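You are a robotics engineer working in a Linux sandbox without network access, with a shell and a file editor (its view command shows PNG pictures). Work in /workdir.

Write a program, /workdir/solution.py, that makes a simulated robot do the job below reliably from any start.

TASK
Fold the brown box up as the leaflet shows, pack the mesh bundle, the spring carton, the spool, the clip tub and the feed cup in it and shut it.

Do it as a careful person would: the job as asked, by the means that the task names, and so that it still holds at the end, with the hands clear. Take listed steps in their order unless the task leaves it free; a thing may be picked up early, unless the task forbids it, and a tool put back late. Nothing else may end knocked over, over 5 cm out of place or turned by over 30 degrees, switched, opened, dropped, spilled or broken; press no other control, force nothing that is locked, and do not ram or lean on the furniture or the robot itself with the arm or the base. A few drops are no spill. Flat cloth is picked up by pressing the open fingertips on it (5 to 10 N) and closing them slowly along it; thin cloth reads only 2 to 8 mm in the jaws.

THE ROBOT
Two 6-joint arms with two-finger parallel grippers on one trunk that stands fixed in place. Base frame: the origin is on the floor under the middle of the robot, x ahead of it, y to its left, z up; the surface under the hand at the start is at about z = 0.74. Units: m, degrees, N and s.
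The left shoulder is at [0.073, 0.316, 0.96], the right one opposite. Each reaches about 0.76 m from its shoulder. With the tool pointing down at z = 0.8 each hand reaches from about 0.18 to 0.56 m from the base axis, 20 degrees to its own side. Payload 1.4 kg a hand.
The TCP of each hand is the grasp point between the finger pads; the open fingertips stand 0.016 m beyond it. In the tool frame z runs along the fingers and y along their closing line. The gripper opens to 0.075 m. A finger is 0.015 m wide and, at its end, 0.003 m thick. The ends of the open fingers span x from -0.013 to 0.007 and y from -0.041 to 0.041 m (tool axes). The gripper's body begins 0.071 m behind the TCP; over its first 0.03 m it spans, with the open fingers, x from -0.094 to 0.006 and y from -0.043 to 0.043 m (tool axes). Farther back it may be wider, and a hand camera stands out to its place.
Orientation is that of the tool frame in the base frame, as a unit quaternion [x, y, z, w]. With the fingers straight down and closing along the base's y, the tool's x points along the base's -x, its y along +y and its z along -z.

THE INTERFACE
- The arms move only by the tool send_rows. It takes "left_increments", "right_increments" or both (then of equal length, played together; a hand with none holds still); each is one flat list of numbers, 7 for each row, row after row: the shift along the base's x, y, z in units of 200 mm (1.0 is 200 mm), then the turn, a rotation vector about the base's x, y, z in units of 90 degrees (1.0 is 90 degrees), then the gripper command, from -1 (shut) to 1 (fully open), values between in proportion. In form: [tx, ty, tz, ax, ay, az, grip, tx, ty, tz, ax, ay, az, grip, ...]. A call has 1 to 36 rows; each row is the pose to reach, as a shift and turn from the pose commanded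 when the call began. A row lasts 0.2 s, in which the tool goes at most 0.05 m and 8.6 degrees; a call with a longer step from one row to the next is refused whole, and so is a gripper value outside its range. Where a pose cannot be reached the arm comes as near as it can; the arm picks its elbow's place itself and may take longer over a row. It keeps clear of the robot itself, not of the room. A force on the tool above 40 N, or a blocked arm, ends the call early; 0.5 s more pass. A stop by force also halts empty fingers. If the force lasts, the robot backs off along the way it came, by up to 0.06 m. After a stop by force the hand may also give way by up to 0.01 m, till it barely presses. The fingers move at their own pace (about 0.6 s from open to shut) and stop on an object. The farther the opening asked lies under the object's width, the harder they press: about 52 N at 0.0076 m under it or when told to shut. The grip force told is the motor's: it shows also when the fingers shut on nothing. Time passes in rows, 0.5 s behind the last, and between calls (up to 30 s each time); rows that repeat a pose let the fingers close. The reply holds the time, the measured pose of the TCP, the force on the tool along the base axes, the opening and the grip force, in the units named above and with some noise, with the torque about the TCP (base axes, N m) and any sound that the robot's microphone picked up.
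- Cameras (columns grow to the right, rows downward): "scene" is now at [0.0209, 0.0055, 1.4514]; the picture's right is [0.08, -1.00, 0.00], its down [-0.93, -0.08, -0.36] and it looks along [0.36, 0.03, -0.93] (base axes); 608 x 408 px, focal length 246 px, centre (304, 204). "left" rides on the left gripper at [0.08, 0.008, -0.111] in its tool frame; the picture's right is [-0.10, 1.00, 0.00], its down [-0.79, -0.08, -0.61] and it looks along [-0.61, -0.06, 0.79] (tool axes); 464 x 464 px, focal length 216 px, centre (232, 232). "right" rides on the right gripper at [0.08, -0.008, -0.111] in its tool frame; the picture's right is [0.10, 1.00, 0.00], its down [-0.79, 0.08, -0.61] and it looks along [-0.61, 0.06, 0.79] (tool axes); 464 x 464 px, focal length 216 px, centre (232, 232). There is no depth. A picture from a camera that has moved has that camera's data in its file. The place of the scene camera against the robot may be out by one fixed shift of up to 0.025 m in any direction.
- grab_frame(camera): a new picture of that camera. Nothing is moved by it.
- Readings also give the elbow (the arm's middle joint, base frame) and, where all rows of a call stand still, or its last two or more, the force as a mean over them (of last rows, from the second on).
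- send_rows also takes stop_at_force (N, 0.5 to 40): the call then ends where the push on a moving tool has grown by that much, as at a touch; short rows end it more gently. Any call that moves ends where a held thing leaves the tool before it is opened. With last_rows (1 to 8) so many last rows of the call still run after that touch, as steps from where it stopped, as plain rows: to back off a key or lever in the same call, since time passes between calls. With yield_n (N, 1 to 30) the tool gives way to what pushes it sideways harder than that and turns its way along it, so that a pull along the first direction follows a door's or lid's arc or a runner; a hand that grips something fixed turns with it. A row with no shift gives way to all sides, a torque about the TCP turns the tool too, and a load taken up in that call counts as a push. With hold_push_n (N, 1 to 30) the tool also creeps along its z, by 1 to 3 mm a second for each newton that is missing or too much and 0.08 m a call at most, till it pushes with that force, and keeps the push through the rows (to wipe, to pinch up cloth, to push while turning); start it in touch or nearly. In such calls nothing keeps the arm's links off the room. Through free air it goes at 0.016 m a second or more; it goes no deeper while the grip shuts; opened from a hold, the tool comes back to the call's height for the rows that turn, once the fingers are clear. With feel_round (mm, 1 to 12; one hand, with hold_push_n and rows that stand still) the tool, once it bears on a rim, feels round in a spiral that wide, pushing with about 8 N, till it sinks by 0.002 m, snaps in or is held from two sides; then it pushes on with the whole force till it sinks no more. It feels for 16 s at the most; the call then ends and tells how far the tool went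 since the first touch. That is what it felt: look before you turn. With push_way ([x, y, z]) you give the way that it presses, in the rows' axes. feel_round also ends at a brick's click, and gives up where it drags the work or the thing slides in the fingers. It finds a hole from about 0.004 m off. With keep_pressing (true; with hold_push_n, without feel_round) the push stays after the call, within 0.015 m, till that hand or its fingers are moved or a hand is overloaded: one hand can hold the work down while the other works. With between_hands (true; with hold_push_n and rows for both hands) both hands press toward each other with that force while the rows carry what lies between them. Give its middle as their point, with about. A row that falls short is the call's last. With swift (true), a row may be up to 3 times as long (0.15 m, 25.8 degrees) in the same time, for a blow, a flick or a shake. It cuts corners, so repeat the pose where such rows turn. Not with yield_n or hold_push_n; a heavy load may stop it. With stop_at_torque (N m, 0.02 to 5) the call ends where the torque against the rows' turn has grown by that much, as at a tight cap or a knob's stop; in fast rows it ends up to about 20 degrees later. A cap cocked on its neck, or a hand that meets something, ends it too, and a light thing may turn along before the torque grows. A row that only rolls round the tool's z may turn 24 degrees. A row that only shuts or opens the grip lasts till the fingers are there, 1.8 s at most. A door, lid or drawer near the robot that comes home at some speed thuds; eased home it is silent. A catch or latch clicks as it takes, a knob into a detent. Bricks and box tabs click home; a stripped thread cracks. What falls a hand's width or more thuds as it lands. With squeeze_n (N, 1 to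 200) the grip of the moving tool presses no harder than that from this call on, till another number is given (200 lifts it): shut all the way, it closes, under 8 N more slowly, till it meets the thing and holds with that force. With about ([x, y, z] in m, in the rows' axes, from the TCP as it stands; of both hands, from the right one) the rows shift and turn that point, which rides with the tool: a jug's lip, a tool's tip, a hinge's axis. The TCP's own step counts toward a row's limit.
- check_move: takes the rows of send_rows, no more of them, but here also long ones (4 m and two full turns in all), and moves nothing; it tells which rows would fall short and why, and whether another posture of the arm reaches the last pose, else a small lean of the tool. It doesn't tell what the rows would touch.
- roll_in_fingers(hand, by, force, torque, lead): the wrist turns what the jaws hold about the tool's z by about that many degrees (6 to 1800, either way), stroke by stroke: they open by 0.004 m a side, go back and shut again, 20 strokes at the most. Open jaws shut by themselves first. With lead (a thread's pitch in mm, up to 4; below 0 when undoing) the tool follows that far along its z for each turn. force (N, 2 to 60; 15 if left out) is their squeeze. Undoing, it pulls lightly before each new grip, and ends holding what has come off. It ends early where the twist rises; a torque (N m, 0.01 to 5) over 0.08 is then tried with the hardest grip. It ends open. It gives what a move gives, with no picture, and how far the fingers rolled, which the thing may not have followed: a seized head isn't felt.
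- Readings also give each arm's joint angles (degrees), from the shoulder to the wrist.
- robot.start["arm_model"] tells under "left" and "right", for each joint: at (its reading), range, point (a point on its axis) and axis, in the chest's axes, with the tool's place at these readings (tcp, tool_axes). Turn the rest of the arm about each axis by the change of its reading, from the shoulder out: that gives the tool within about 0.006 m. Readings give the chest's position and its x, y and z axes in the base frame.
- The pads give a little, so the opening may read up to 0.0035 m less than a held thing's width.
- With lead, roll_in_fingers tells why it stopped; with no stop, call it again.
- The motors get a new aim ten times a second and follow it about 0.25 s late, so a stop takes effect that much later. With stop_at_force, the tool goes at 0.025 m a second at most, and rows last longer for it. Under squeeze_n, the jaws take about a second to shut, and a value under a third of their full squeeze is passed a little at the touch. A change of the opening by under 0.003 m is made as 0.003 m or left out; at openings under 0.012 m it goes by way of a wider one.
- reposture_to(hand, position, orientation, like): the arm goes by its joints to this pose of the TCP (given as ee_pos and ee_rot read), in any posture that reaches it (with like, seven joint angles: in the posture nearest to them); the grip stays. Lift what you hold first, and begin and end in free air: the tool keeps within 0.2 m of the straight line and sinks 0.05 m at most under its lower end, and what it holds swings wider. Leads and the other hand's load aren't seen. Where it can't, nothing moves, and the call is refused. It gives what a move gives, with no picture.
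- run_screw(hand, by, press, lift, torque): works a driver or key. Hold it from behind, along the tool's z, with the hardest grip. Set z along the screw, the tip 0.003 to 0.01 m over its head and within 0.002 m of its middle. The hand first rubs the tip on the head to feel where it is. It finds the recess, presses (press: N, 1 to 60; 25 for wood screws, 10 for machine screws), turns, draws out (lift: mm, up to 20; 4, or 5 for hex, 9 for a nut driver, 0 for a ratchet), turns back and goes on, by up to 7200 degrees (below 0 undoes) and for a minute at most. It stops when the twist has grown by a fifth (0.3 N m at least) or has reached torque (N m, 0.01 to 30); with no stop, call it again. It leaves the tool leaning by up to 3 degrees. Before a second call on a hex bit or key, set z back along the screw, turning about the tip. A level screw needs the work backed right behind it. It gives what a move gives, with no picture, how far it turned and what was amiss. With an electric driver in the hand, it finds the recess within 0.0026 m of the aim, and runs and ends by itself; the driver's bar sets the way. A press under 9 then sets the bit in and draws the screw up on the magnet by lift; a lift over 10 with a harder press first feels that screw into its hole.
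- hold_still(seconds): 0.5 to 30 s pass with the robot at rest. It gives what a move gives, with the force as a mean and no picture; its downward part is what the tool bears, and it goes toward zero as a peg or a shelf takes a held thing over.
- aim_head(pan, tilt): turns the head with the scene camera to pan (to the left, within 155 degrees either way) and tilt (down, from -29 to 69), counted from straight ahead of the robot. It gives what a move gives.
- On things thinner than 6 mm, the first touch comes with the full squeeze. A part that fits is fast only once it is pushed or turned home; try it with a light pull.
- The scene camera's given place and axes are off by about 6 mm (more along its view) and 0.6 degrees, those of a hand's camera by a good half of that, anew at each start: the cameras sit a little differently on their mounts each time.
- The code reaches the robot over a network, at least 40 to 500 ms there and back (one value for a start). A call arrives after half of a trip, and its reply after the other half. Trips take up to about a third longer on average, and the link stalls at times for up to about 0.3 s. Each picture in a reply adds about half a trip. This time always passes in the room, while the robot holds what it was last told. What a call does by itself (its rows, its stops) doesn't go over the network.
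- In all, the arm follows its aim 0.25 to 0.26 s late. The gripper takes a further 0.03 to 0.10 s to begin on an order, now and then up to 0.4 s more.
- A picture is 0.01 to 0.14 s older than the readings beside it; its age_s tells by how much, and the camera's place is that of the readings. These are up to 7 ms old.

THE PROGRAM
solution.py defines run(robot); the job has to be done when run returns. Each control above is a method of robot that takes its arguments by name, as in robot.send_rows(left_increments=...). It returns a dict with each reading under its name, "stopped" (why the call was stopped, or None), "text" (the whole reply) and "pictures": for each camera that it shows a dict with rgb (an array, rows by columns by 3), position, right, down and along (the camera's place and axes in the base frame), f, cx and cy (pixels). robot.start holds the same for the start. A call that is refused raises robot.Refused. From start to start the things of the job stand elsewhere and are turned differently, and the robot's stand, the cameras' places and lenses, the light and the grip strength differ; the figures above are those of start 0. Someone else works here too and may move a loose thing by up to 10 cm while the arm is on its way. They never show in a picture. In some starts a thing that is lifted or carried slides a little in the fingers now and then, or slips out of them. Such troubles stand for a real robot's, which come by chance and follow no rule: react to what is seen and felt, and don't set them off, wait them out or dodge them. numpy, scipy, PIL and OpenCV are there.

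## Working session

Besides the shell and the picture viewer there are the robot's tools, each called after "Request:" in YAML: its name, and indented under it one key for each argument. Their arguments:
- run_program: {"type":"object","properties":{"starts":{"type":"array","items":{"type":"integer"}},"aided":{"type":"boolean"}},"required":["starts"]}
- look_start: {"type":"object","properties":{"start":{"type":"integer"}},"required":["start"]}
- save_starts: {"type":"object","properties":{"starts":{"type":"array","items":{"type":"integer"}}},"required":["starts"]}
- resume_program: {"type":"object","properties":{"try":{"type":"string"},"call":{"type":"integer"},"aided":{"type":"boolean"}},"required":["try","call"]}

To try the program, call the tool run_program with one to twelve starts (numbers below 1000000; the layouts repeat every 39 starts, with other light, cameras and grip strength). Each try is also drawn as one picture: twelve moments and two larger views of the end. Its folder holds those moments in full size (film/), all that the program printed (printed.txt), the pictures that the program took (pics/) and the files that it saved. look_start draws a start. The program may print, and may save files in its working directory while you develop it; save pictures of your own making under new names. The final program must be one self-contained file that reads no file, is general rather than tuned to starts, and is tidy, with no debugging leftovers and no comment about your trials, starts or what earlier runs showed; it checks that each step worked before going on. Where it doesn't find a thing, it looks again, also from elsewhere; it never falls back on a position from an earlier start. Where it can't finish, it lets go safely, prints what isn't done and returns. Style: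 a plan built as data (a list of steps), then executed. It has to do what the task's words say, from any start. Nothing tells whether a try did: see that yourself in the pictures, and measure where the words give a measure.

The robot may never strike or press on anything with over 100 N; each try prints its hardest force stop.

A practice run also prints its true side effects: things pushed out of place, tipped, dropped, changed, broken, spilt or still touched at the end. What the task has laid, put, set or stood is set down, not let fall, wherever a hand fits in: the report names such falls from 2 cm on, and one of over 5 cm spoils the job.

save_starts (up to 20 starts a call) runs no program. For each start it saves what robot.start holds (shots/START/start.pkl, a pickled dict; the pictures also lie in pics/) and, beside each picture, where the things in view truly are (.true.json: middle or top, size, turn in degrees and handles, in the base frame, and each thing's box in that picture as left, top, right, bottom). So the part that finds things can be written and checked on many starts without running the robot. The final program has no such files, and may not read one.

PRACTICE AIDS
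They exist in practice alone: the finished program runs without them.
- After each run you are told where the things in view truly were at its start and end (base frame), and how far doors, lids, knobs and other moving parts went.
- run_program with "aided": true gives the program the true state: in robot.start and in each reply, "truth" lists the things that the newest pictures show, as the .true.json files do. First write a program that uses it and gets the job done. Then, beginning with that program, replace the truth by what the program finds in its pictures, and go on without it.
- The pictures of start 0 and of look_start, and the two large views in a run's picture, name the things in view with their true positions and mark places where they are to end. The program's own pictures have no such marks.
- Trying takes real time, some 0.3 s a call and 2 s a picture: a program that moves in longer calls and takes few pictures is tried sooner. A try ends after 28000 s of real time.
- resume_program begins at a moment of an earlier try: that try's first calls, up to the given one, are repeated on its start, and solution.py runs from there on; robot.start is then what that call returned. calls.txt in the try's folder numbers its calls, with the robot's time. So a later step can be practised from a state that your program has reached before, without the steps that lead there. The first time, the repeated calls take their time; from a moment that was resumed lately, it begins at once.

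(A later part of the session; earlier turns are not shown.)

```bash
cd /workdir && cat src/00_head.py src/05_box.py src/10_rig.py
```

```text
"""Fold the mailer box, pack five things in it and shut it."""
import contextlib
import re

import cv2
import numpy as np
from scipy.spatial.transform import Rotation

TABLE = 0.74
HALF_TABLE = 0.6        # from the table's middle to the wall at either end
MM = 0.001
X, Y, Z = np.eye(3)
HANDS = ('left', 'right')
SIDE = {'left': 1, 'right': -1}
OTHER = {'left': 'right', 'right': 'left'}


class Failed(Exception):
    """An attempt at a step went wrong."""


# ---------------------------------------------------------------- geometry

def unit(v):
    v = np.asarray(v, float)
    return v / np.linalg.norm(v)


def turn(vec):
    return cv2.Rodrigues(np.asarray(vec, float))[0]


def rot(axis, degrees):
    return turn(unit(axis) * np.radians(degrees))


def rotvec(R):
    return Rotation.from_matrix(R).as_rotvec()


def pose(p=(0, 0, 0), R=np.eye(3)):
    T = np.eye(4)
    T[:3, :3], T[:3, 3] = R, p
    return T


def inv(T):
    return pose(-T[:3, :3].T @ T[:3, 3], T[:3, :3].T)


def apply(T, points):
    return np.asarray(points, float) @ T[:3, :3].T + T[:3, 3]


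def axes(z, x):
    """The rotation with this z axis and its x axis as near to x as can be."""
    z = unit(z)
    x = unit(np.asarray(x, float) - z * (z @ x))
    return np.column_stack([x, np.cross(z, x), z])


def about(point, axis, degrees):
    R = rot(axis, degrees)
    return pose(np.asarray(point) - R @ point, R)


def nudged(T, twist):
    """T shifted by twist[:3] and turned about its own origin by twist[3:]."""
    return pose(T[:3, 3] + twist[:3], turn(twist[3:]) @ T[:3, :3])


def shifted(T, shift):
    return pose(T[:3, 3] + shift, T[:3, :3])


def twist_to(A, B):
    return np.r_[B[:3, 3] - A[:3, 3], rotvec(B[:3, :3] @ A[:3, :3].T)]


def cross(a, b):
    return np.stack([a[..., 1] * b[..., 2] - a[..., 2] * b[..., 1],
                     a[..., 2] * b[..., 0] - a[..., 0] * b[..., 2],
                     a[..., 0] * b[..., 1] - a[..., 1] * b[..., 0]], -1)


def polar(degrees):
    return np.array([np.cos(np.radians(degrees)), np.sin(np.radians(degrees))])


def bearing(v):
    return np.degrees(np.arctan2(v[1], v[0]))


def slopes(function, at):
    here = function(at)
    return np.array([(function(at + 1e-5 * e) - here) / 1e-5 for e in np.eye(len(at))]).T


DOWN = axes(-Z, -X)


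# ---------------------------------------------------------------- the arms

JOINTS = [0, 1, 3, 4, 5, 6]
FRICTION = np.array([0.24, 0.65, 0.55, 0.38, 0.42, 0.35])   # degrees that a joint trails its aim
PLAY = np.array([0.18, 0.05, 0.04, 0.05, 0.07, 0.04])       # degrees of backlash, each way
STIFFNESS = np.array([80, 80, 80, 10, 10, 10])              # N m a radian
TIP = np.array([0.002, 0, 0.0155])                          # the end of the shut fingers, tool frame
SAG = np.array([0.0, 0.07, 0.05, 0.55, 0.35, 0.0])          # degrees for each N m of weight
HAND_BALLS = MM * np.array([                                # the hand as balls: x, y, z, radius
    (0, 30, 0, 16), (0, -30, 0, 16), (-14, 36, -28, 24), (-14, -36, -28, 24), (-35, 38, -58, 30), (-35, -38, -58, 30),
    (-72, 25, -78, 34), (-72, -25, -78, 34), (-18, 25, -84, 34), (-18, -25, -84, 34), (-44, 0, -125, 40),
    (-44, 0, -166, 42), (25, 0, -135, 22), (82, 0, -118, 34)])


class Arm:
    """Kinematics of one arm; angles in degrees."""

    def __init__(self, start, hand):
        model = start['arm_model'][hand]
        chest = pose(start['chest position'], np.array(start['chest axes']).T)
        self.side, self.zero = SIDE[hand], np.array(model['at'])[JOINTS]
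        self.low, self.high = np.array(model['range'])[JOINTS].T
        self.points = apply(chest, np.array(model['point'])[JOINTS])
        self.axes = np.array([chest[:3, :3] @ unit(model['axis'][j]) for j in JOINTS])
        tool = Rotation.from_matrix(np.array(model['tool_axes']).T).as_matrix()
        self.tool = chest @ pose(model['tcp'], tool)

    def chain(self, q):
        """The tool's pose, and a point on and the direction of each joint's axis."""
        R, t = np.eye(3), np.zeros(3)
        points, dirs = np.empty((6, 3)), np.empty((6, 3))
        for j, angle in enumerate(np.radians(q - self.zero)):
            points[j], dirs[j] = R @ self.points[j] + t, R @ self.axes[j]
            Q = turn(dirs[j] * angle)
            R, t = Q @ R, Q @ (t - points[j]) + points[j]
        return pose(t, R) @ self.tool, points, dirs

    def fk(self, q):
        return self.chain(q)[0]

    def jacobian(self, q, point=(0, 0, 0)):
        T, points, dirs = self.chain(q)
        return np.vstack([cross(dirs, apply(T, point) - points).T, dirs.T])

    def strain(self, q, wrench):
        """How far the aim must lie beyond q for the fingertips to put this force and torque on things."""
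        return np.degrees(self.jacobian(q, TIP).T @ wrench / STIFFNESS) if np.any(wrench) else 0

    def ik(self, goal, q, rounds=30):
        """Joint angles near q for this pose, and how far they miss it (m)."""
        weight = np.array([1, 1, 1, 0.15, 0.15, 0.15])
        for _ in range(rounds):
            T, points, dirs = self.chain(q)
            miss = weight * np.r_[goal[:3, 3] - T[:3, 3], cv2.Rodrigues(goal[:3, :3] @ T[:3, :3].T)[0].ravel()]
            if miss @ miss < 1e-9:
                break
            J = weight[:, None] * np.vstack([cross(dirs, T[:3, 3] - points).T, dirs.T])
            step = np.degrees(np.linalg.solve(J.T @ J + 2e-5 * np.eye(6), J.T @ miss))
            q = np.clip(q + step * min(1, 25 / (abs(step).max() + 1e-9)), self.low, self.high)
        return q, np.linalg.norm(miss)

    def posture(self, T):
        """Joint angles for a pose or an array of poses, and the degrees left to the nearest joint limit
        or to a straight elbow (below 0: out of reach)."""
        x, z = T[..., :3, 0], T[..., :3, 2]
        wrist = T[..., :3, 3] - 0.044 * x - 0.1662 * z - self.points[0]
        swing = np.arctan2(wrist[..., 1], wrist[..., 0])
        ahead = np.stack([np.cos(swing), np.sin(swing), 0 * swing], -1)
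        pitch = np.arctan2(-z[..., 2], (z * ahead).sum(-1))
        yaw = np.arcsin(np.clip(cross(ahead, z)[..., 2], -1, 1))
        under = -np.sin(pitch)[..., None] * ahead - np.cos(pitch)[..., None] * Z
        roll = np.arctan2((cross(under, x) * z).sum(-1), (under * x).sum(-1))
        out = np.hypot(wrist[..., 0], wrist[..., 1]) - 0.02 - 0.0741 * np.cos(pitch)
        up = wrist[..., 2] - 0.0409 + 0.0741 * np.sin(pitch)
        upper, fore, span = 0.264, 0.2523, np.hypot(out, up)
        bend = np.arccos(np.clip((span ** 2 - upper ** 2 - fore ** 2) / (2 * upper * fore), -1, 1))
        shoulder = np.arctan2(out, up) - np.arctan2(fore * np.sin(bend), upper + fore * np.cos(bend))
        elbow = bend + np.radians(13.8)
        q = np.degrees(np.stack([-self.side * swing, shoulder, elbow, pitch - shoulder - elbow + np.pi / 2,
                                 np.pi / 2 + self.side * yaw, -self.side * roll], -1))
        room = np.minimum(q - self.low, self.high - q).min(-1)
        return q, np.minimum(room, np.degrees(bend) - 15 - 1000 * np.maximum(0, span - upper - fore))

    def room(self, path):
        """The least room to the joint limits along a path."""
        return self.posture(np.array(path))[1].min(-1)

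    def balls(self, T):
        """The hand and the arm as balls (x, y, z, radius) for a pose or an array of poses."""
        q = np.radians(self.posture(T)[0])
        ahead = np.stack([np.cos(q[..., 0]), -self.side * np.sin(q[..., 0]), 0 * q[..., 0]], -1)
        shoulder = self.points[0] + 0.02 * ahead + 0.0409 * Z
        elbow = shoulder + 0.264 * (np.sin(q[..., 1:2]) * ahead + np.cos(q[..., 1:2]) * Z)
        pitch = q[..., 1:4].sum(-1, keepdims=True) - np.pi / 2
        hand = np.swapaxes(T[..., :3, :3] @ HAND_BALLS[:, :3].T + T[..., :3, 3:], -1, -2)
        knuckle = hand[..., 11, :] - 0.0741 * (np.cos(pitch) * ahead - np.sin(pitch) * Z)
        motor = hand[..., 11, :] + 0.065 * (np.sin(pitch) * ahead + np.cos(pitch) * Z)
        links = np.stack([motor] + [a + t * (b - a) for a, b in ((shoulder, elbow), (elbow, knuckle)) for t in np.linspace(0.2, 1, 5)], -2)
        radii = np.r_[HAND_BALLS[:, 3], 0.043, [0.05] * 4, 0.07, 0.06, [0.045] * 4]
        middles = np.concatenate([hand, links], -2)
        return np.concatenate([middles, np.broadcast_to(radii[:, None], middles.shape[:-1] + (1,))], -1)

    def sag(self, q):
        """How far the joints give under the arm's weight."""
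        T, points, dirs = self.chain(q)
        places = np.array([(points[1] + points[2]) / 2, (points[2] + points[3]) / 2, (points[3] + points[4]) / 2,
                           points[5], apply(T, [-0.028, 0, -0.1])])
        masses = np.array([1.2, 1.0, 0.45, 0.4, 0.78])
        borne = np.arange(1, 6)[None] >= np.arange(6)[:, None]
        levers = cross(places[None] - points[:, None], -9.81 * Z) * (borne * masses)[..., None]
        return SAG * (levers.sum(1) * dirs).sum(1)


# ---------------------------------------------------------------- the box

CARD = 0.003


class Panel:
    """A piece of the blank. Millimetres on the flat blank: x to its right, y toward the lid."""

    def __init__(self, parent, crease, out, corners):
        self.parent = parent
        self.crease, self.out = np.r_[np.multiply(crease, MM), CARD / 2], np.r_[out, 0.0]
        self.axis = np.cross(self.out, Z)
        self.corners = np.array(corners) * MM
        self.length = ((self.corners - self.crease[:2]) @ self.out[:2]).max()


def both_ways(half):
    return half + [(-x, y) for x, y in half[::-1]]


PANELS = {
    'base': Panel(None, (0, 0), (1, 0), both_ways([(91.5, -86.7), (91.5, 86.7)])),
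    'front wall': Panel('base', (0, -86.7), (0, -1), both_ways([(92, -129.6), (92, -86.7)])),
    'wall top': Panel('front wall', (0, -129.6), (0, -1), both_ways([(89, -136.2), (89, -129.6)])),
    'inner wall': Panel('wall top', (0, -136.2), (0, -1), both_ways([(86.2, -176.6), (89, -136.2)])),
    'back wall': Panel('base', (0, 86.7), (0, 1), both_ways([(92, 86.7), (92, 129.7)])),
    'lid': Panel('back wall', (0, 129.7), (0, 1), both_ways([(87, 129.7), (87, 286.3), (82, 292.7)])),
    'lid flap': Panel('lid', (0, 292.7), (0, 1), both_ways([(82, 292.7), (70.5, 327.4)]))}
for end, sign in (('right', 1), ('left', -1)):
    for name, parent, crease, out, corners in (
            ('side', 'base', (91.5, 0), (1, 0), [(91.5, -83.4), (134.7, -83.4), (134.7, 83.4), (91.5, 83.4)]),
            ('front ear', end + ' side', (114, -83.4), (0, -1),
             [(94.7, -138.2), (122.8, -138.2), (133, -118.1), (133, -83.4), (94.7, -83.4)]),
            ('back ear', end + ' side', (114, 83.4), (0, 1),
             [(94.7, 83.4), (133, 83.4), (133, 114.4), (122.8, 134.6), (94.7, 134.6)]),
            ('lid wing', 'lid', (87, 215), (1, 0),
             [(87, 136), (98, 139.9), (107.8, 150), (114.9, 160.9), (122, 175), (122, 272.7), (87, 286.3)])):
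        PANELS[end + ' ' + name] = Panel(parent, np.multiply(crease, (sign, 1)), np.multiply(out, (sign, 1)),
                                         [(sign * x, y) for x, y in corners[::sign]])
NAMES = list(PANELS)
HINGE = {name: 32 + k for k, name in enumerate(NAMES) if k}      # where the estimate keeps each fold's angle
FOLDS = slice(33, 32 + len(NAMES))
CARRIES = np.eye(len(NAMES), dtype=bool)                         # [a, b]: panel b turns with panel a
for k, name in enumerate(NAMES[1:], 1):
    CARRIES[:, k] |= CARRIES[:, NAMES.index(PANELS[name].parent)]


def panel_frames(folds):
    """For each panel, the motion that takes it from the flat blank to its place in the box's frame."""
    frames = [np.eye(4)]
    for name, fold in zip(NAMES[1:], folds):
        panel = PANELS[name]
        R = turn(panel.axis * fold)
        frames.append(frames[NAMES.index(panel.parent)] @ pose(panel.crease - R @ panel.crease, R))
    return np.array(frames)


def panel_corners(folds):
    return [apply(F, np.c_[panel.corners, np.full(len(panel.corners), CARD / 2)])
            for F, panel in zip(panel_frames(folds), PANELS.values())]


def flat_pose(place):
    return pose([place[0], place[1], TABLE], turn(place[2] * Z))


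# ---------------------------------------------------------------- calibration and motion

OFFSET = {'left': slice(0, 6), 'right': slice(12, 18)}      # joint offsets, radians
MOUNT = {'left': slice(6, 12), 'right': slice(18, 24), 'scene': slice(24, 30)}
BOX = slice(30, 33)                                         # x, y, yaw
SLACK = np.array([0.125, 0.38])                              # farther from its aim than this, an arm counts as blocked


def wrench(push):
    """Forces, filled up with zero torques where they have none."""
    push = np.asarray(push, float)
    return push if push.shape[-1] == 6 else np.concatenate([push, 0 * push], -1)


def plate_room(T):
    """How far the robot, by its own reckoning, finds the hand's body from its plate; for a pose or an array of poses."""
    body = T[..., :3, :] @ np.array([(x, y, z, 1) for x in (-0.094, 0.006) for y in (-0.06, 0.06) for z in (-0.071, -0.12)]).T
    return body[..., 0, :].min(-1) + np.maximum(0, body[..., 2, :].min(-1) - 0.9) - 0.171


class Rig:
    """The robot, with a running estimate of its own errors and of the box's place."""

    def __init__(self, robot):
        self.robot = robot
        self.arm = {h: Arm(robot.start, h) for h in HANDS}
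        self.state = np.zeros(33 + len(HINGE))
        arm = [0.012] * 3 + [0.035] * 3 + [0.003] * 3 + [0.006] * 3
        self.cov = np.diag(np.square(arm + arm + [0.015] * 3 + [0.012] * 3 + [1, 1, 1] + [0.001] * len(HINGE)))
        self.q, self.play, self.read = {}, {h: np.zeros(6) for h in HANDS}, {}
        self.edge, self.middle, self.leaflet = 0.2, 0.0, np.array([1.0, 0, 0, 0])
        self.white, self.places, self.clicks, self.caution = {}, {}, 0, 0.015
        self.worked, self.fixed = set(), set()
        self.take(robot.start)
        self.aim = dict(self.read)
        self.lead = {h: np.zeros(6) for h in HANDS}
        self.goal = {h: self.tool(h) for h in HANDS}
        self.grip = {h: 0.075 for h in HANDS}
        self.push = {h: np.zeros(6) for h in HANDS}
        self.adrift = set(HANDS)

    def take(self, reply):
        """Note the readings of a reply."""
        self.reply = {name: value for name, value in reply.items() if name not in ('pictures', 'truth')}
        self.clicks += sum(line.count('click') for line in reply.get('text', '').split('\n') if line.startswith('heard'))
        for h in HANDS:
            self.read[h] = pose(reply[h + '_ee_pos'], Rotation.from_quat(reply[h + '_ee_rot']).as_matrix())
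            q = self.arm[h].ik(self.read[h], np.array(reply[h + '_joint angles'])[JOINTS], 4)[0]
            self.play[h] = np.clip(self.play[h] - (q - self.q.get(h, q)), -PLAY, PLAY)
            self.q[h] = q
        return reply

    def error(self, h, q, state=None):
        """True joint angles minus read ones, backlash apart."""
        return np.degrees((self.state if state is None else state)[OFFSET[h]]) + self.arm[h].sag(q)

    def tool(self, h, state=None):
        """Where the tool truly is."""
        return self.arm[h].fk(self.q[h] + self.play[h] + self.error(h, self.q[h], state))

    def force(self, h):
        return np.array(self.reply[h + '_ft_force'])

    def width(self, h):
        return self.reply[h + '_grip_width']

    def box(self, state=None):
        return flat_pose((self.state if state is None else state)[BOX])

    def angle(self, name):
        return np.degrees(self.state[HINGE[name]])

    def expect(self, angles):
        for name, angle in angles.items():
            self.state[HINGE[name]] = np.radians(angle)

    def fix(self, angles):
        """Take these folds as known from now on."""
        self.expect(angles)
        self.fixed |= set(angles)
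        for index in map(HINGE.get, angles):
            self.cov[index] = self.cov[:, index] = 0
            self.cov[index, index] = 1e-4

    def doubt(self, part, spread):
        """Allow for a change in this part of the estimate."""
        index = np.arange(len(self.state))[part]
        self.cov[index, index] += np.square(spread)

    def camera(self, shot, state=None):
        """Where a picture was truly taken from."""
        state = self.state if state is None else state
        mount = nudged(np.eye(4), state[MOUNT[shot.name]])
        if shot.name == 'scene':
            return shot.given @ mount
        arm = self.arm[shot.name]
        true = arm.fk(shot.q + shot.play + self.error(shot.name, shot.q, state))
        return true @ inv(arm.fk(shot.q)) @ shot.given @ mount

    def look(self, name):
        return Shot(self, name, self.robot.grab_frame(camera=name)['pictures'][name])

    def send(self, aims, grips, loose=False, **options):
        """Play lists of aims (poses as the robot reads them), 36 rows a call. A stop is a failure, unless it is
        only the other hand's or, with loose, the robot's finding that something has left the fingers."""
        aims, grips, stops = {h: list(aims[h]) for h in aims}, {h: list(grips[h]) for h in aims}, 0
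        while any(aims.values()):
            self.fill_in(aims, grips)
            rows = {h + '_increments': [float(v) for T, grip in zip(aims[h][:36], grips[h]) for v in np.r_[
                twist_to(self.aim[h], T) / np.repeat([0.2, np.pi / 2], 3), np.clip(grip / 0.0375 - 1, -1, 1)]] for h in aims}
            reply = self.take(self.robot.send_rows(**rows, **options))
            stopped = reply['stopped'] or next((words for words in ('out of reach', 'leant on something') if words in reply['text']), None)
            self.caution += 0.012 * ('leant on something' in reply['text'])
            row = re.search(r'row (\d+)', stopped or '')
            done = int(row.group(1)) if row else min(36, *map(len, aims.values()))
            for h in aims:
                self.aim[h], self.grip[h] = aims[h][done - 1], grips[h][done - 1]
                aims[h], grips[h] = aims[h][done:], grips[h][done:]
            if stopped:
                stops += 1
                harmless = loose if 'left the tool' in stopped else ' hand)' in stopped and not any(h + ' hand)' in stopped for h in aims)
                for h, back in self.after_stop(stopped, aims, harmless and stops < 8).items():
                    if h in aims:
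                        aims[h], grips[h] = back + aims[h], [self.grip[h]] * len(back) + grips[h]
                    else:
                        self.send({h: back}, {h: [self.grip[h]] * len(back)})

    def after_stop(self, stopped, moving, carry_on):
        """A stop sets the aims to where the hands are. Tells the ways back to the former aims."""
        ways, self.adrift = {}, set(HANDS)
        for h in HANDS:
            if h in moving or h + ' hand)' in stopped or np.linalg.norm(self.force(h)) < 0.5 * np.linalg.norm(self.push[h][:3]):
                ways[h] = [nudged(self.read[h], k / 6 * twist_to(self.read[h], self.aim[h])) for k in range(1, 7)]
                self.aim[h] = self.read[h]
                if not carry_on:
                    self.goal[h], self.lead[h], self.push[h] = self.tool(h), np.zeros(6), np.zeros(6)
        if not carry_on:
            raise Failed(stopped)
        return ways

    def fill_in(self, aims, grips):
        """Put rows between aims that lie farther apart than a row can go."""
        k = 0
        while k < len(next(iter(aims.values()))):
            before = {h: aims[h][k - 1] if k else self.aim[h] for h in aims}
            moves = {h: twist_to(before[h], aims[h][k]) for h in aims}
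            if any(np.linalg.norm(m[:3]) > 0.047 or np.linalg.norm(m[3:]) > 0.138 for m in moves.values()):
                for h in aims:
                    aims[h].insert(k, nudged(before[h], moves[h] / 2))
                    grips[h].insert(k, grips[h][k])
            else:
                k += 1

    def allowed(self, h, q):
        """The aim for these joint angles, kept within what the robot accepts."""
        arm = self.arm[h]
        aim = arm.fk(np.clip(q, arm.low + 1, arm.high - 1))
        return shifted(aim, max(0, -plate_room(aim)) * X)

    def anchor_aim(self, h):
        """After a stop the robot's aim is not known exactly: set it anew. The hand must be in free air."""
        if h in self.adrift:
            try:
                self.take(self.robot.reposture_to(hand=h, position=list(self.aim[h][:3, 3]), like=self.reply[h + '_joint angles'],
                                                  orientation=list(Rotation.from_matrix(self.aim[h][:3, :3]).as_quat())))
                self.adrift.discard(h)
            except self.robot.Refused:
                pass

    def follow(self, paths, grips=None, pushes=None, step=0.03, rest=1, lead=True, **options):
        """Take each hand through its list of true poses; the lists are played together."""
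        paths = {h: [self.goal[h]] + list(path) for h, path in paths.items()}
        grips = {h: np.broadcast_to((grips or {}).get(h, self.grip[h]), len(paths[h]) - 1) for h in paths}
        pushes = {h: np.vstack([self.push[h], np.broadcast_to(wrench((pushes or {}).get(h, np.zeros(3))), (len(paths[h]) - 1, 6))])
                  for h in paths}
        aims, widths = {h: [] for h in paths}, {h: [] for h in paths}
        q = {h: self.arm[h].ik(self.goal[h], self.q[h])[0] for h in paths}
        for k in range(len(next(iter(grips.values())))):
            moves = {h: twist_to(path[k], path[k + 1]) for h, path in paths.items()}
            count = max(max(np.linalg.norm(m[:3]) / step, np.linalg.norm(m[3:]) / min(0.115, 8 * step),
                            np.linalg.norm((pushes[h][k + 1] - pushes[h][k]) * [1, 1, 1, 5, 5, 5]) / 3) for h, m in moves.items())
            for share in np.linspace(0, 1, max(1, int(np.ceil(count))) + 1)[1:]:
                for h in paths:
                    new = self.arm[h].ik(nudged(paths[h][k], share * moves[h]), q[h])[0]
                    if lead:
                        self.lead[h] = np.clip(self.lead[h] + 3 * (new - q[h]) * FRICTION, -FRICTION - PLAY, FRICTION + PLAY)
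                    q[h] = new
                    strain = self.arm[h].strain(new, pushes[h][k] + share * (pushes[h][k + 1] - pushes[h][k]))
                    if np.any(strain):
                        lag = twist_to(self.arm[h].fk(new), self.arm[h].fk(new + strain)).reshape(2, 3)
                        strain /= max(1, *np.linalg.norm(lag, axis=1) / SLACK)
                    aims[h].append(self.allowed(h, new - self.error(h, new) + self.lead[h] + strain))
                    widths[h].append(grips[h][k])
        for h in paths:
            aims[h] += aims[h][-1:] * rest
            widths[h] += widths[h][-1:] * rest
            self.goal[h], self.push[h] = paths[h][-1], pushes[h][-1]
        self.send(aims, widths, **options)

    def go(self, h, *path, grip=None, push=(0, 0, 0), **options):
        self.follow({h: path}, None if grip is None else {h: grip}, {h: push}, **options)

    def gap(self, h, path, other=None):
        """The least distance between this arm on a path and the other arm."""
        mine = self.arm[h].balls(np.array(path)).reshape(-1, 1, 4)
        its = self.arm[OTHER[h]].balls(self.goal[OTHER[h]] if other is None else other)
        return (np.linalg.norm(mine[..., :3] - its[:, :3], axis=-1) - mine[..., 3] - its[:, 3]).min()

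    def clearance(self, h, path):
        """The least distance of the hand on a path from the robot's plate and from the leaflet, and of the arm from the walls."""
        x, y, z, radius = np.moveaxis(self.arm[h].balls(np.array(path)), -1, 0)
        foot, skew, right, left = self.leaflet
        hand = np.arange(x.shape[-1]) <= len(HAND_BALLS)
        plate = np.hypot(np.maximum(0, x - 0.15), np.maximum(0, abs(z - 0.87) - 0.02))
        leaflet = np.linalg.norm(np.maximum(0, [0.87 * (foot + skew * y - x) + 0.5 * (z - TABLE), right - y, y - left]), axis=0)
        wall = HALF_TABLE - abs(y - self.middle) - self.caution
        return min((np.minimum(plate, leaflet) - radius)[..., hand].min(), (wall - radius).min(), plate_room(np.array(path)).min() - 0.008)

    def ease(self, h, path):
        """How much room a path leaves to joint limits and obstacles: 10 is ample, below 0 too little."""
        return min(10, self.arm[h].room(path), 500 * self.gap(h, path), 3 + 500 * self.clearance(h, path))

    def travel(self, h, T, height=0.1, grip=None, step=0.04):
        """Go up to this height over the table, across, round the other arm if need be, and down to T."""
        def raised(T):
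            return shifted(T, max(0, TABLE + height - T[2, 3]) * Z)

        def sweep(A, B):
            first, last = arm.posture(A)[0], arm.posture(B)[0]
            return [raised(arm.fk(q)) for q in np.linspace(first, last, 2 + int(abs(last - first).max() / 5.5))[1:-1]] + [B]

        arm, start, end, ways = self.arm[h], raised(self.goal[h]), raised(T), []
        if h in self.adrift:
            self.go(h, start, rest=0)
            self.anchor_aim(h)
        for aside in (0, 0.06, 0.12, 0.2):
            stops = [start] + [shifted(A, aside * unit([-0.4, SIDE[h], 0])) for A in (start, end) if aside] + [end]
            way = [start] + [P for A, B in zip(stops, stops[1:]) for P in sweep(A, B)]
            ways.append((min(0.02, self.gap(h, way), 0.015 + self.clearance(h, way)), -aside, way))
        self.go(h, *max(ways, key=lambda w: w[:2])[2], T, grip=grip, step=step, loose=True)

    def force_along(self, h, path, grips, points, most=14, gain=0.9):
        """Take a point of the tool along a path, pushing harder wherever it falls behind."""
        force = self.push[h][:3]
        for T, grip, point in zip(path, np.broadcast_to(grips, len(path)), np.broadcast_to(points, (len(path), 3))):
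            push = np.r_[force, np.cross(T[:3, :3] @ (point - TIP), force)]
            self.go(h, T, grip=grip, push=push, step=0.012, rest=0, loose=True)
            J = self.arm[h].jacobian(self.q[h], point)[:3]
            miss = apply(T, point) - apply(self.tool(h), point)
            force = force + gain * np.linalg.solve(J / STIFFNESS @ J.T, miss)
            force *= min(1, most / np.linalg.norm(force))

    def settle(self, h, within=0.001, rounds=3):
        """Work off what friction has left of the way to the goal."""
        arm = self.arm[h]
        for _ in range(rounds):
            miss = twist_to(self.tool(h), self.goal[h])
            if np.linalg.norm(miss[:3]) < within:
                break
            J = np.radians(arm.jacobian(self.q[h])) * np.array([1, 1, 1, 0.05, 0.05, 0.05])[:, None]
            need = np.linalg.solve(J.T @ J + 1e-7 * np.eye(6), J.T @ (miss * [1, 1, 1, 0.05, 0.05, 0.05]))
            aim = arm.ik(self.aim[h], self.q[h])[0]
            ahead = aim - self.q[h]
            slack = np.where(ahead * need < 0, -ahead + np.sign(need) * 0.6 * FRICTION, 0) * (abs(need) > 0.12)
            aim = aim + np.clip(need, -1.2, 1.2) + slack
            true = arm.ik(self.goal[h], self.q[h])[0]
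            self.lead[h] = aim - true + self.error(h, true)
            self.send({h: [self.allowed(h, aim)] * 2}, {h: [self.grip[h]] * 2})
```

```bash
cd /workdir && cat src/20_see.py src/25_things.py
```

```text
# ---------------------------------------------------------------- pictures

GRIPPER = MM * np.array([(x, y, z) for x in (7, -94) for y in (-41, 41) for z in (-67, -92)])
FINGER = MM * np.array([(6, 0, 12), (-3, 0, 15), (7, 19, -62), (7, 19, -70), (7, 4, -80), (7, -2, -72), (-50, 0, -35), (-94, 0, -58)])


class Shot:
    """A picture, in colours relative to the table's, and the readings that go with it."""

    def __init__(self, rig, name, picture):
        self.name, self.f, self.centre = name, picture['f'], np.array([picture['cx'], picture['cy']]) - 0.5
        self.given = pose(picture['position'], axes(picture['along'], picture['right']))
        self.own = np.zeros(picture['rgb'].shape[:2], 'f4')
        if name in HANDS:
            self.q, self.play = rig.q[name], rig.play[name]
            for part in [GRIPPER] + [(FINGER + Y * rig.width(name) / 2) * [1, s, 1] for s in (1, -1)]:
                cv2.fillConvexPoly(self.own, cv2.convexHull(self.project(self.given, apply(rig.read[name], part)).astype('i4')), 1)
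            self.own = cv2.dilate(self.own, np.ones((15, 15)))
        self.balls = np.vstack([rig.arm[h].balls(rig.tool(h)) for h in HANDS if h != name])
        self.colour = cv2.GaussianBlur(picture['rgb'].astype('f4'), (0, 0), 0.7) + 4
        if name not in rig.white:
            rig.white[name] = self.table_colour()
        self.colour /= rig.white[name]
        self.dark = 0.22 if name in HANDS else 0.45

    def table_colour(self):
        spots = np.stack(np.meshgrid(np.arange(0.33, 0.55, 0.005), np.arange(-0.55, 0.55, 0.005), TABLE), -1).reshape(-1, 3)
        colours = self.sample(self.colour, self.project(self.given, spots[~self.hides(self.given, spots)]), 0)
        level = colours.mean(1)
        grey = (level > 65) & (level < 190) & (np.ptp(colours, axis=1) < 0.27 * level)
        if grey.sum() < 50:
            raise Failed('the table is not in view')
        return np.median(colours[grey], 0).astype('f4')

    def project(self, camera, points):
        local = apply(inv(camera), points)
        return self.centre + self.f * local[..., :2] / np.maximum(local[..., 2:], 1e-3)

    def rays(self, camera, pixels):
        return np.concatenate([(pixels - self.centre) / self.f, np.ones(pixels.shape[:-1] + (1,))], -1) @ camera[:3, :3].T

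    def hides(self, camera, points):
        """Which points lie behind an arm."""
        sights, middles = points - camera[:3, 3], self.balls[:, :3] - camera[:3, 3]
        lengths = np.linalg.norm(sights, axis=-1, keepdims=True)
        along = np.clip(sights / lengths @ middles.T, 0, lengths)
        other = ((middles ** 2).sum(1) - 2 * along * (sights / lengths @ middles.T) + along ** 2 < self.balls[:, 3] ** 2).any(-1)
        return other | (self.sample(self.own, self.project(camera, points), 0) > 0)

    def sample(self, image, pixels, outside=np.nan):
        flat = pixels.reshape(-1, pixels.shape[-2] if pixels.ndim > 2 else 1, 2).astype('f4')
        values = cv2.remap(image, flat, None, cv2.INTER_LINEAR, borderValue=(outside,) * 3)
        return values.reshape(pixels.shape[:-1] + image.shape[2:])

    def plan_view(self, camera, centre, reach, cell, height=0.0):
        """The picture as seen from straight above on a level plane: its points and their colours."""
        steps = np.arange(-round(reach / cell), round(reach / cell) + 1) * cell
        points = np.stack(np.meshgrid(centre[0] + steps, centre[1] + steps, TABLE + height, indexing='ij'), -1)[:, :, 0]
        return points, self.sample(self.colour, self.project(camera, points))


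def warmth_of(colour):
    return (colour[..., 0] - colour[..., 2]) / (colour[..., 0] + colour[..., 2])


def brownness_of(colour):
    """About 0.24 on card, 0.08 on the floor and 0 on the table."""
    return np.minimum(warmth_of(colour), 1.8 * warmth_of(colour[..., [1, 0, 2]]))


# ---------------------------------------------------------------- seeing the box

def panel_rims():
    """Points along the rim of every panel (panel, x, y, outward x, outward y), and the rims as half planes."""
    samples, planes = [], np.zeros((len(NAMES), 7, 3))
    for k, panel in enumerate(PANELS.values()):
        for j, (a, b) in enumerate(zip(panel.corners, np.roll(panel.corners, -1, 0))):
            d, length = unit(b - a), np.linalg.norm(b - a)
            planes[k, j] = d[1], -d[0], a @ [-d[1], d[0]]
            samples += [(k, *(a + t * d), d[1], -d[0]) for t in np.arange(0.003, length - 0.0029, 0.004) if length > 0.012]
    samples = np.array(samples)
    from_tab = np.where(samples[:, 2] < -0.176, abs(abs(samples[:, 1]) - 0.05), 1)
    samples[from_tab < 0.014, 2] -= 0.0029
    return samples[abs(from_tab - 0.016) > 0.003], planes


RIMS, RIM_PLANES = panel_rims()


def first_hit(frames, origin, rays):
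    """The nearest panel on each ray, and its distance in lengths of the ray."""
    start = np.einsum('pji,pj->pi', frames[:, :3, :3], origin - frames[:, :3, 3])
    ways = rays @ frames[:, :3, :3]
    far = (CARD / 2 - start[:, 2:]) / (ways[..., 2] + 1e-12)
    spots = start[:, None, :2] + far[..., None] * ways[..., :2]
    inside = (spots @ RIM_PLANES[:, :, :2].transpose(0, 2, 1) + RIM_PLANES[:, None, :, 2]).max(-1) <= 0.0005
    far = np.where(inside & (far > 0), far, np.inf)
    return far.argmin(0), far.min(0)


class Tracker:
    """Fits the camera's pose in the box's frame, and the folds, to the edges in a picture."""

    def __init__(self, rig, shot):
        self.shot, self.box, self.edge = shot, rig.box(), rig.edge
        self.camera, self.folds = inv(self.box) @ rig.camera(shot), rig.state[FOLDS].copy()
        self.first = self.camera, self.folds.copy()
        self.slopes = slopes(lambda s: self.change(inv(rig.box(s)) @ rig.camera(shot, s), s[FOLDS]), rig.state)
        self.floor = np.diag(np.square([0.0005] * 3 + [0.002] * 3 + [0.008] * len(self.folds)))
        self.prior = np.linalg.inv(self.slopes @ rig.cov @ self.slopes.T + np.diag(np.diag(self.floor) * (np.arange(20) < 6)))

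    def change(self, camera, folds):
        return np.r_[twist_to(self.first[0], camera), folds - self.first[1]]

    def contours(self, rims, folds):
        """Those of the rim points that should show as an edge: the point on the blank, its pixel,
        the way across the edge, and what lies behind it: card (0), the table (1) or the floor (2)."""
        shot, camera, frames, panel = self.shot, self.camera, panel_frames(folds), rims[:, 0].astype(int)
        R = frames[panel, :3, :3]
        low, out = (R[..., :2] @ rims[:, 1:3, None])[..., 0] + frames[panel, :3, 3], (R[..., :2] @ rims[:, 3:5, None])[..., 0]
        pixels = shot.project(camera, low)
        along = shot.project(camera, low + MM * cross(out, R[..., 2])) - pixels
        across = np.c_[along[:, 1], -along[:, 0]] / (np.linalg.norm(along, axis=1, keepdims=True) + 1e-9)
        across *= np.sign(((shot.project(camera, low + MM * out) - pixels) * across).sum(1, keepdims=True))
        upper = ((shot.project(camera, low + CARD * R[..., 2]) - pixels) * across).sum(1) > 0
        points = low + CARD * R[..., 2] * upper[:, None]
        pixels, depth = shot.project(camera, points), apply(inv(camera), points)[:, 2]
        beyond = shot.rays(camera, pixels + 2.5 * across)
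        behind, far = first_hit(frames, camera[:3, 3], beyond)
        ground = apply(self.box, camera[:3, 3] + beyond * (camera[2, 3] / np.maximum(-beyond[:, 2:], 1e-3)))[:, 0] - self.edge
        bare = np.isinf(far)
        slanted = abs((frames[behind, :3, 2] * R[..., 2]).sum(1)) < 0.8
        shows = (np.where(bare, (ground > -0.1) & (ground < 0.375), slanted & (far > depth + 0.001)) & (depth > 0.03)
                 & (first_hit(frames, camera[:3, 3], shot.rays(camera, pixels - 0.5 * across))[1] > depth - 0.006)
                 & (abs(pixels - shot.centre) < shot.centre - 4).all(1) & (np.linalg.norm(along, axis=1) > 0.25 * MM * shot.f / depth)
                 & ~shot.hides(self.box @ camera, apply(self.box, points)))
        return panel[shows], np.c_[rims[:, 1:3], CARD * upper][shows], pixels[shows], across[shows], (bare * np.where(ground > 0.008, 1, 2))[shows]

    def search(self, pixels, across, bare, radius):
        """The best edge within so many pixels of each: its offset, its strength, and whether an edge there is sure to show."""
        steps = np.arange(-radius - 3, radius + 3.1, 0.5)
        line = pixels[:, None] + steps[None, :, None] * across[:, None]
        along = across[:, None, ::-1] * [1, -1] * (1 if self.shot.name == 'scene' else 2.5)
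        colour = np.mean([self.shot.sample(self.shot.colour, line + k * along) for k in (-1, 0, 1)], 0)
        warmth, light = brownness_of(colour), colour.mean(2)
        within, without = warmth[:, :-12] > 0.13, warmth[:, 12:] > 0.11
        outline = np.where(within & ~without & (light[:, 12:] > self.shot.dark), (warmth[:, 4:-8] - warmth[:, 8:-4]) / 0.06, 0)
        shading = np.where(within & without, abs(np.log(light[:, 4:-8] / light[:, 8:-4])) / 0.12, 0)
        edge = np.nan_to_num(np.where(bare[:, None], outline, shading))
        k = np.clip((edge * (1 - 0.3 * abs(steps[6:-6]) / radius)).argmax(1), 1, edge.shape[1] - 2)
        a, peak, b = (edge[np.arange(len(k)), k + d] for d in (-1, 0, 1))
        middle = len(steps) // 2
        dark = (light[:, middle - 6:middle + 7:12] < self.shot.dark + 0.08) & ~(warmth[:, middle - 6:middle + 7:12] > 0.13)
        return steps[6:-6][k] + 0.5 * np.clip(0.5 * (a - b) / (a - 2 * peak + b - 1e-9), -1, 1), peak, ~dark.any(1) & (bare < 2)

    def scan(self, name, low, high, rims):
        """Try the angles of one fold; take the one whose edges show best."""
        k, scores, angles = NAMES.index(name), [], np.radians(np.arange(low, high + 1, 2.5))
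        for angle in angles:
            self.folds[k - 1] = angle
            _, _, pixels, across, bare = self.contours(rims[CARRIES[k, rims[:, 0].astype(int)]], self.folds)
            offset, peak, free = self.search(pixels, across, bare, 2.5) if len(pixels) else np.zeros((3, 0))
            scores.append((np.where(bare, 1, 0.5) * ((peak > 1) / (1 + (offset / 2) ** 2) - 0.4 * free)).sum())
        self.folds[k - 1] = angles[np.argmax(scores)] if max(scores) > 2 else self.first[1][k - 1]
        return max(scores)

    def refine(self, rims, radii):
        """Tells how many edge points fit, and their share of those that should."""
        shot, creases = self.shot, np.array([[p.crease, p.axis] for p in PANELS.values()])[1:]
        for radius in radii:
            panel, spots, pixels, across, bare = self.contours(rims, self.folds)
            if len(panel) < 10:
                return 0, 0.0
            offset, peak, free = self.search(pixels, across, bare, radius)
            target = (pixels * across).sum(1) + offset
            for _ in range(3):
                frames = panel_frames(self.folds)
                points = (frames[panel, :3, :3] @ spots[..., None])[..., 0] + frames[panel, :3, 3]
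                local = apply(inv(self.camera), points)
                miss = (shot.project(self.camera, points) * across).sum(1) - target
                pull = shot.f / local[:, 2:] * np.c_[across, -(across * local[:, :2]).sum(1) / local[:, 2]] @ self.camera[:3, :3].T
                pivots, ways = np.moveaxis(creases @ frames[1:, :3, :3].transpose(0, 2, 1), 1, 0)
                swings = (cross(ways, points[:, None] - pivots - frames[1:, :3, 3]) * pull[:, None]).sum(-1) * CARRIES[1:, panel].T
                J = np.c_[-pull, -cross(points - self.camera[:3, 3], pull), swings]
                spread = max(0.7, radius / 5) * np.where(bare, 1, 2.5)
                weight = (peak > 1) / (1 + (miss / spread) ** 2) / (1.5 * spread) ** 2
                self.info = J.T @ (J * weight[:, None])
                step = -np.linalg.solve(self.info + self.prior, J.T @ (weight * miss) + self.prior @ self.change(self.camera, self.folds))
                self.camera, self.folds = nudged(self.camera, step[:6]), self.folds + step[6:]
        fits = (peak > 1) & (abs(miss) < 1.5) & (bare > 0)
        self.last = panel, pixels, bare, fits, free, (peak > 1) & (abs(miss) < 3)
        return fits.sum(), fits.sum() / max(1, ((bare > 0) & (free | fits)).sum())

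    def teach(self, rig):
        """Take the fit into the running estimate."""
        one, gain = np.eye(len(self.prior)), rig.cov @ self.slopes.T
        info = np.linalg.solve(one + self.info @ self.floor, self.info)
        rig.state = rig.state + gain @ self.prior @ self.change(self.camera, self.folds)
        rig.cov = rig.cov - gain @ info @ np.linalg.solve(one + self.slopes @ gain @ info, gain.T)
        rig.cov = (rig.cov + rig.cov.T) / 2


def match_box(rig, shot, reach, yaws):
    """The box's place, near the believed one, at which it best covers the card-coloured ground."""
    cell, size, camera, best = 0.004, 95, rig.camera(shot), (0, rig.state[BOX].copy())
    points, colour = shot.plan_view(camera, rig.state[BOX], reach + size * cell, cell)
    warmth, seen = warmth_of(colour), (colour.mean(2) > 0.5) & (points[..., 0] > rig.edge)
    ground = np.where((warmth > 0.13) & (warmth < 0.5), 1, np.where((warmth < 0.13) & seen, -1, 0)).astype('f4')
    for yaw in rig.state[BOX][2] + np.radians(yaws):
        inside, box = np.zeros((2 * size + 1,) * 2, 'u1'), flat_pose([*rig.state[BOX][:2], yaw])
        for corners in panel_corners(rig.state[FOLDS]):
            sights = apply(box, corners) - camera[:3, 3]
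            shadow = camera[:3, 3] + sights * (camera[2, 3] - TABLE) / np.maximum(-sights[:, 2:], 0.01) - box[:3, 3]
            cv2.fillPoly(inside, [np.round((shadow[:, 1::-1] / cell + size) * 16).astype('i4')], 1, shift=4)
        score = cv2.matchTemplate(ground, (2.0 * inside - cv2.dilate(inside, np.ones((17, 17)))).astype('f4'), cv2.TM_CCORR)
        if score.max() > best[0]:
            row, column = np.unravel_index(score.argmax(), score.shape)
            best = score.max(), np.r_[points[row + size, column + size, :2], yaw]
    return best[1]


def fit_box(rig, shot, loose=(), start=None):
    """Learn from a picture where the box is and how it is folded; loose lists (panel, least angle, greatest angle)
    for the folds that may be anywhere in that range. Tells whether the picture fitted."""
    tracker, known = Tracker(rig, shot), np.ones(len(NAMES), bool)
    if start is not None:
        tracker.camera = inv(flat_pose(start)) @ rig.camera(shot)
    for name, _, _ in loose:
        known &= ~CARRIES[NAMES.index(name)]
    tracker.refine(RIMS[known[RIMS[:, 0].astype(int)]], (5, 3) if shot.name == 'scene' else (14, 9, 6, 4))
    for k, (name, low, high) in enumerate(loose):
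        later = CARRIES[[NAMES.index(n) for n, _, _ in loose[k + 1:] if CARRIES[NAMES.index(name), NAMES.index(n)]]].any(0)
        tracker.scan(name, low, high, RIMS[~later[RIMS[:, 0].astype(int)]])
    count, share = tracker.refine(RIMS, (3, 2, 2) if shot.name == 'scene' else (5, 3, 3))
    rig.tracker, rig.quality = tracker, (count, round(share, 2))
    if count < (110 if shot.name == 'scene' else 40) or share < 0.55:
        return False
    tracker.teach(rig)
    return True


# ---------------------------------------------------------------- seeing the things and the table

class Thing:
    """One of the things to pack. Sizes in millimetres; tint tells its colour from (red, green, blue),
    that colour reaches so deep down from its top, and label is the share of its top that is white."""

    def __init__(self, name, size, squeeze, tint=None, deep=0, label=None):
        self.name, self.squeeze, self.tint, self.deep, self.label = name, squeeze, tint, deep * MM, label
        self.length, self.width, self.height = np.multiply(size, MM)
        self.round = self.length == self.width
        self.radius = self.length / 2 if self.round else np.hypot(self.length, self.width) / 2

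    def outline(self, place, share=1):
        """Its rim on the table when it stands at (x, y, yaw)."""
        rim = polar(np.arange(0, 360, 15)).T if self.round else np.array([(1, 1), (-1, 1), (-1, -1), (1, -1)])
        return apply(flat_pose(place), np.c_[rim * [self.length / 2, self.width / 2] * share, np.zeros(len(rim))])


THINGS = {thing.name: thing for thing in (
    Thing('mesh bundle', (79, 54, 21), 14, lambda r, g, b: (r < 0.84 * g) & (b < 0.96 * g) & (b > r) & (g < 0.85), 14, (0.28, 1)),
    Thing('spring carton', (70, 36, 26), 14, lambda r, g, b: (b < 0.45 * g) & (r > g) & (r < 2 * g), 26),
    Thing('spool', (50, 50, 24), 16, lambda r, g, b: (r < 0.78 * b) & (g < 0.88 * b), 24, 0.72),
    Thing('clip tub', (49, 49, 29), 14, lambda r, g, b: g < 0.46 * r, 6),
    Thing('feed cup', (42, 42, 30), 12))}


def pattern(points, margin):
    """A template in cells of a millimetre: the shape round these points, less a margin outside it."""
    inside = np.zeros((131, 131), 'u1')
    cv2.fillConvexPoly(inside, cv2.convexHull(np.round((points[:, 1::-1] / MM + 65) * 16).astype('i4')), 1, shift=4)
    return cv2.GaussianBlur((2.0 * inside - cv2.dilate(inside, np.ones((2 * margin + 1,) * 2))).astype('f4'), (0, 0), 2) / float(inside.sum())


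def find_rim(thing, colour, cell):
    """How well a thin pale ring of the thing's size shows round each cell."""
    blue = cv2.GaussianBlur(np.log(np.nan_to_num(colour[..., 2], nan=1)), (0, 0), 0.0012 / cell)
    pale = (abs(warmth_of(colour)) < 0.17) & (colour[..., 2] > 0.7)

    def at(image, radius, way):
        return np.roll(image, -np.round(radius * way / cell).astype(int), (0, 1))
    radius = thing.radius - 0.0015
    return np.mean([np.clip(at(blue, radius, way) - np.maximum(at(blue, radius - 0.006, way), at(blue, radius + 0.006, way)), -0.05, 0.15)
                    * at(pale, radius, way) for way in polar(np.arange(0, 360, 15)).T], 0) / 0.053


def find_thing(rig, shot, thing, centre, reach, floor=0.0):
    """Where (x, y, yaw) a thing stands within reach of a point, and how well it shows there (about 1 when plainly)."""
    camera, cell = rig.camera(shot), 0.002 if reach > 0.15 else 0.001
    points, colour = shot.plan_view(camera, centre, reach + 0.07, cell, floor + thing.height)
    allowed = (abs(points[..., :2] - centre[:2]).max(-1) <= reach) & (points[..., 0] > rig.edge)
    if thing.tint is None:
        score = cv2.GaussianBlur(find_rim(thing, colour, cell), (0, 0), 1) * allowed
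        return np.r_[points.reshape(-1, 3)[score.argmax(), :2], 0], score.max()
    tinted = thing.tint(*np.moveaxis(colour, -1, 0)).astype('f4')
    near = points.reshape(-1, 3)[(cv2.blur(tinted, (round(thing.length / cell),) * 2) * allowed).argmax()]
    if reach > 0.15:
        return find_thing(rig, shot, thing, near, 0.03, floor)
    tinted = cv2.morphologyEx(tinted, cv2.MORPH_CLOSE, np.ones((11, 11)))
    pale = np.nan_to_num(colour.min(2), nan=0.5)
    white = np.clip((pale / cv2.blur(pale, (61, 61)) - 1.1) / 0.3, 0, 1)
    row, column = np.round((near - points[0, 0])[:2] / cell).astype(int)
    part, best = (slice(max(0, row - 85), row + 86), slice(max(0, column - 85), column + 86)), (0, np.r_[near[:2], 0])
    for yaw in np.radians([0] if thing.round else np.arange(0, 180, 3)):
        top = thing.outline([*near[:2], yaw]) + (floor + thing.height) * Z
        foot = top + (camera[:3, 3] - top + thing.deep * Z) * thing.deep / (camera[2, 3] - top[0, 2] + thing.deep)
        score = cv2.matchTemplate(tinted[part], pattern(np.vstack([top, foot]) - near, 12), cv2.TM_CCORR)
        if thing.label:
            label = cv2.matchTemplate(white[part], pattern(thing.outline([0, 0, yaw], thing.label), 5), cv2.TM_CCORR)
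            score = np.clip(score, 0, 0.3) * (1 + 2 * label) + 0.2 * score
        if score.max() > best[0]:
            best = score.max(), np.r_[points[part][65:, 65:][np.unravel_index(score.argmax(), score.shape)][:2], yaw]
    return best[1], best[0] / 0.7


def bare_table(rig, shot):
    """A plan view of the table: its points, their colours, and which of them show the bare top."""
    points, colour = shot.plan_view(rig.camera(shot), (0.45, 0), 0.78, 0.004)
    return points, colour, (np.ptp(colour, axis=2) < 0.13 * colour.mean(2)) & (abs(colour.mean(2) - 1) < 0.38)


def find_table(rig, shot):
    """Find the table's ends, its front edge and the foot of the leaflet."""
    points, colour, bare = bare_table(rig, shot)
    x, y = points[:, 0, 0], points[0, :, 1]
    green = np.clip((colour[..., 1] / colour[..., ::2].max(2) - 1.08) / 0.03, -1, 1)
    green = np.nan_to_num(green * (colour.mean(2) > 0.3) * ~shot.hides(rig.camera(shot), points))[(x > 0.33) & (x < 0.74)].mean(0)
    rise, cells = np.convolve(green, np.r_[np.ones(8), -np.ones(8)], 'same'), round(2 * HALF_TABLE / (y[1] - y[0]))
    rig.middle = y[np.argmax(rise[cells:] - rise[:-cells])] + HALF_TABLE
    top = (bare | (warmth_of(colour) > 0.13) & (colour.mean(2) > 0.9))[:, abs(y - rig.middle) < 0.45].mean(1)
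    rig.edge = x[np.argmax((np.convolve(top > 0.6 * top.max(), np.ones(10))[9:] == 10) & (x > 0.2))]
    white = (colour.min(2) > 1.3) & ~shot.hides(rig.camera(shot), points) & (x > rig.edge + 0.24)[:, None] & (abs(y) < 0.48)
    white = cv2.morphologyEx(white.astype('u1'), cv2.MORPH_OPEN, np.ones((1, 12)))
    first = np.argmax(white.sum(1) > 35)
    if not first:
        raise Failed('the leaflet is not in view')
    low = white[max(0, first - 12):first + 14]
    across, foot = y[low.any(0)], x[max(0, first - 12) + low.argmax(0)][low.any(0)]
    line = cv2.fitLine(np.float32([across, foot]).T, cv2.DIST_L1, 0, 1e-4, 1e-4).ravel()
    skew, across = line[1] / line[0], across[abs(foot - line[3] - (across - line[2]) * line[1] / line[0]) < 0.01]
    rig.leaflet = np.array([line[3] - skew * line[2] - 0.005, skew, min(across[0], across[-1] - 0.42), max(across[-1], across[0] + 0.42)])
```

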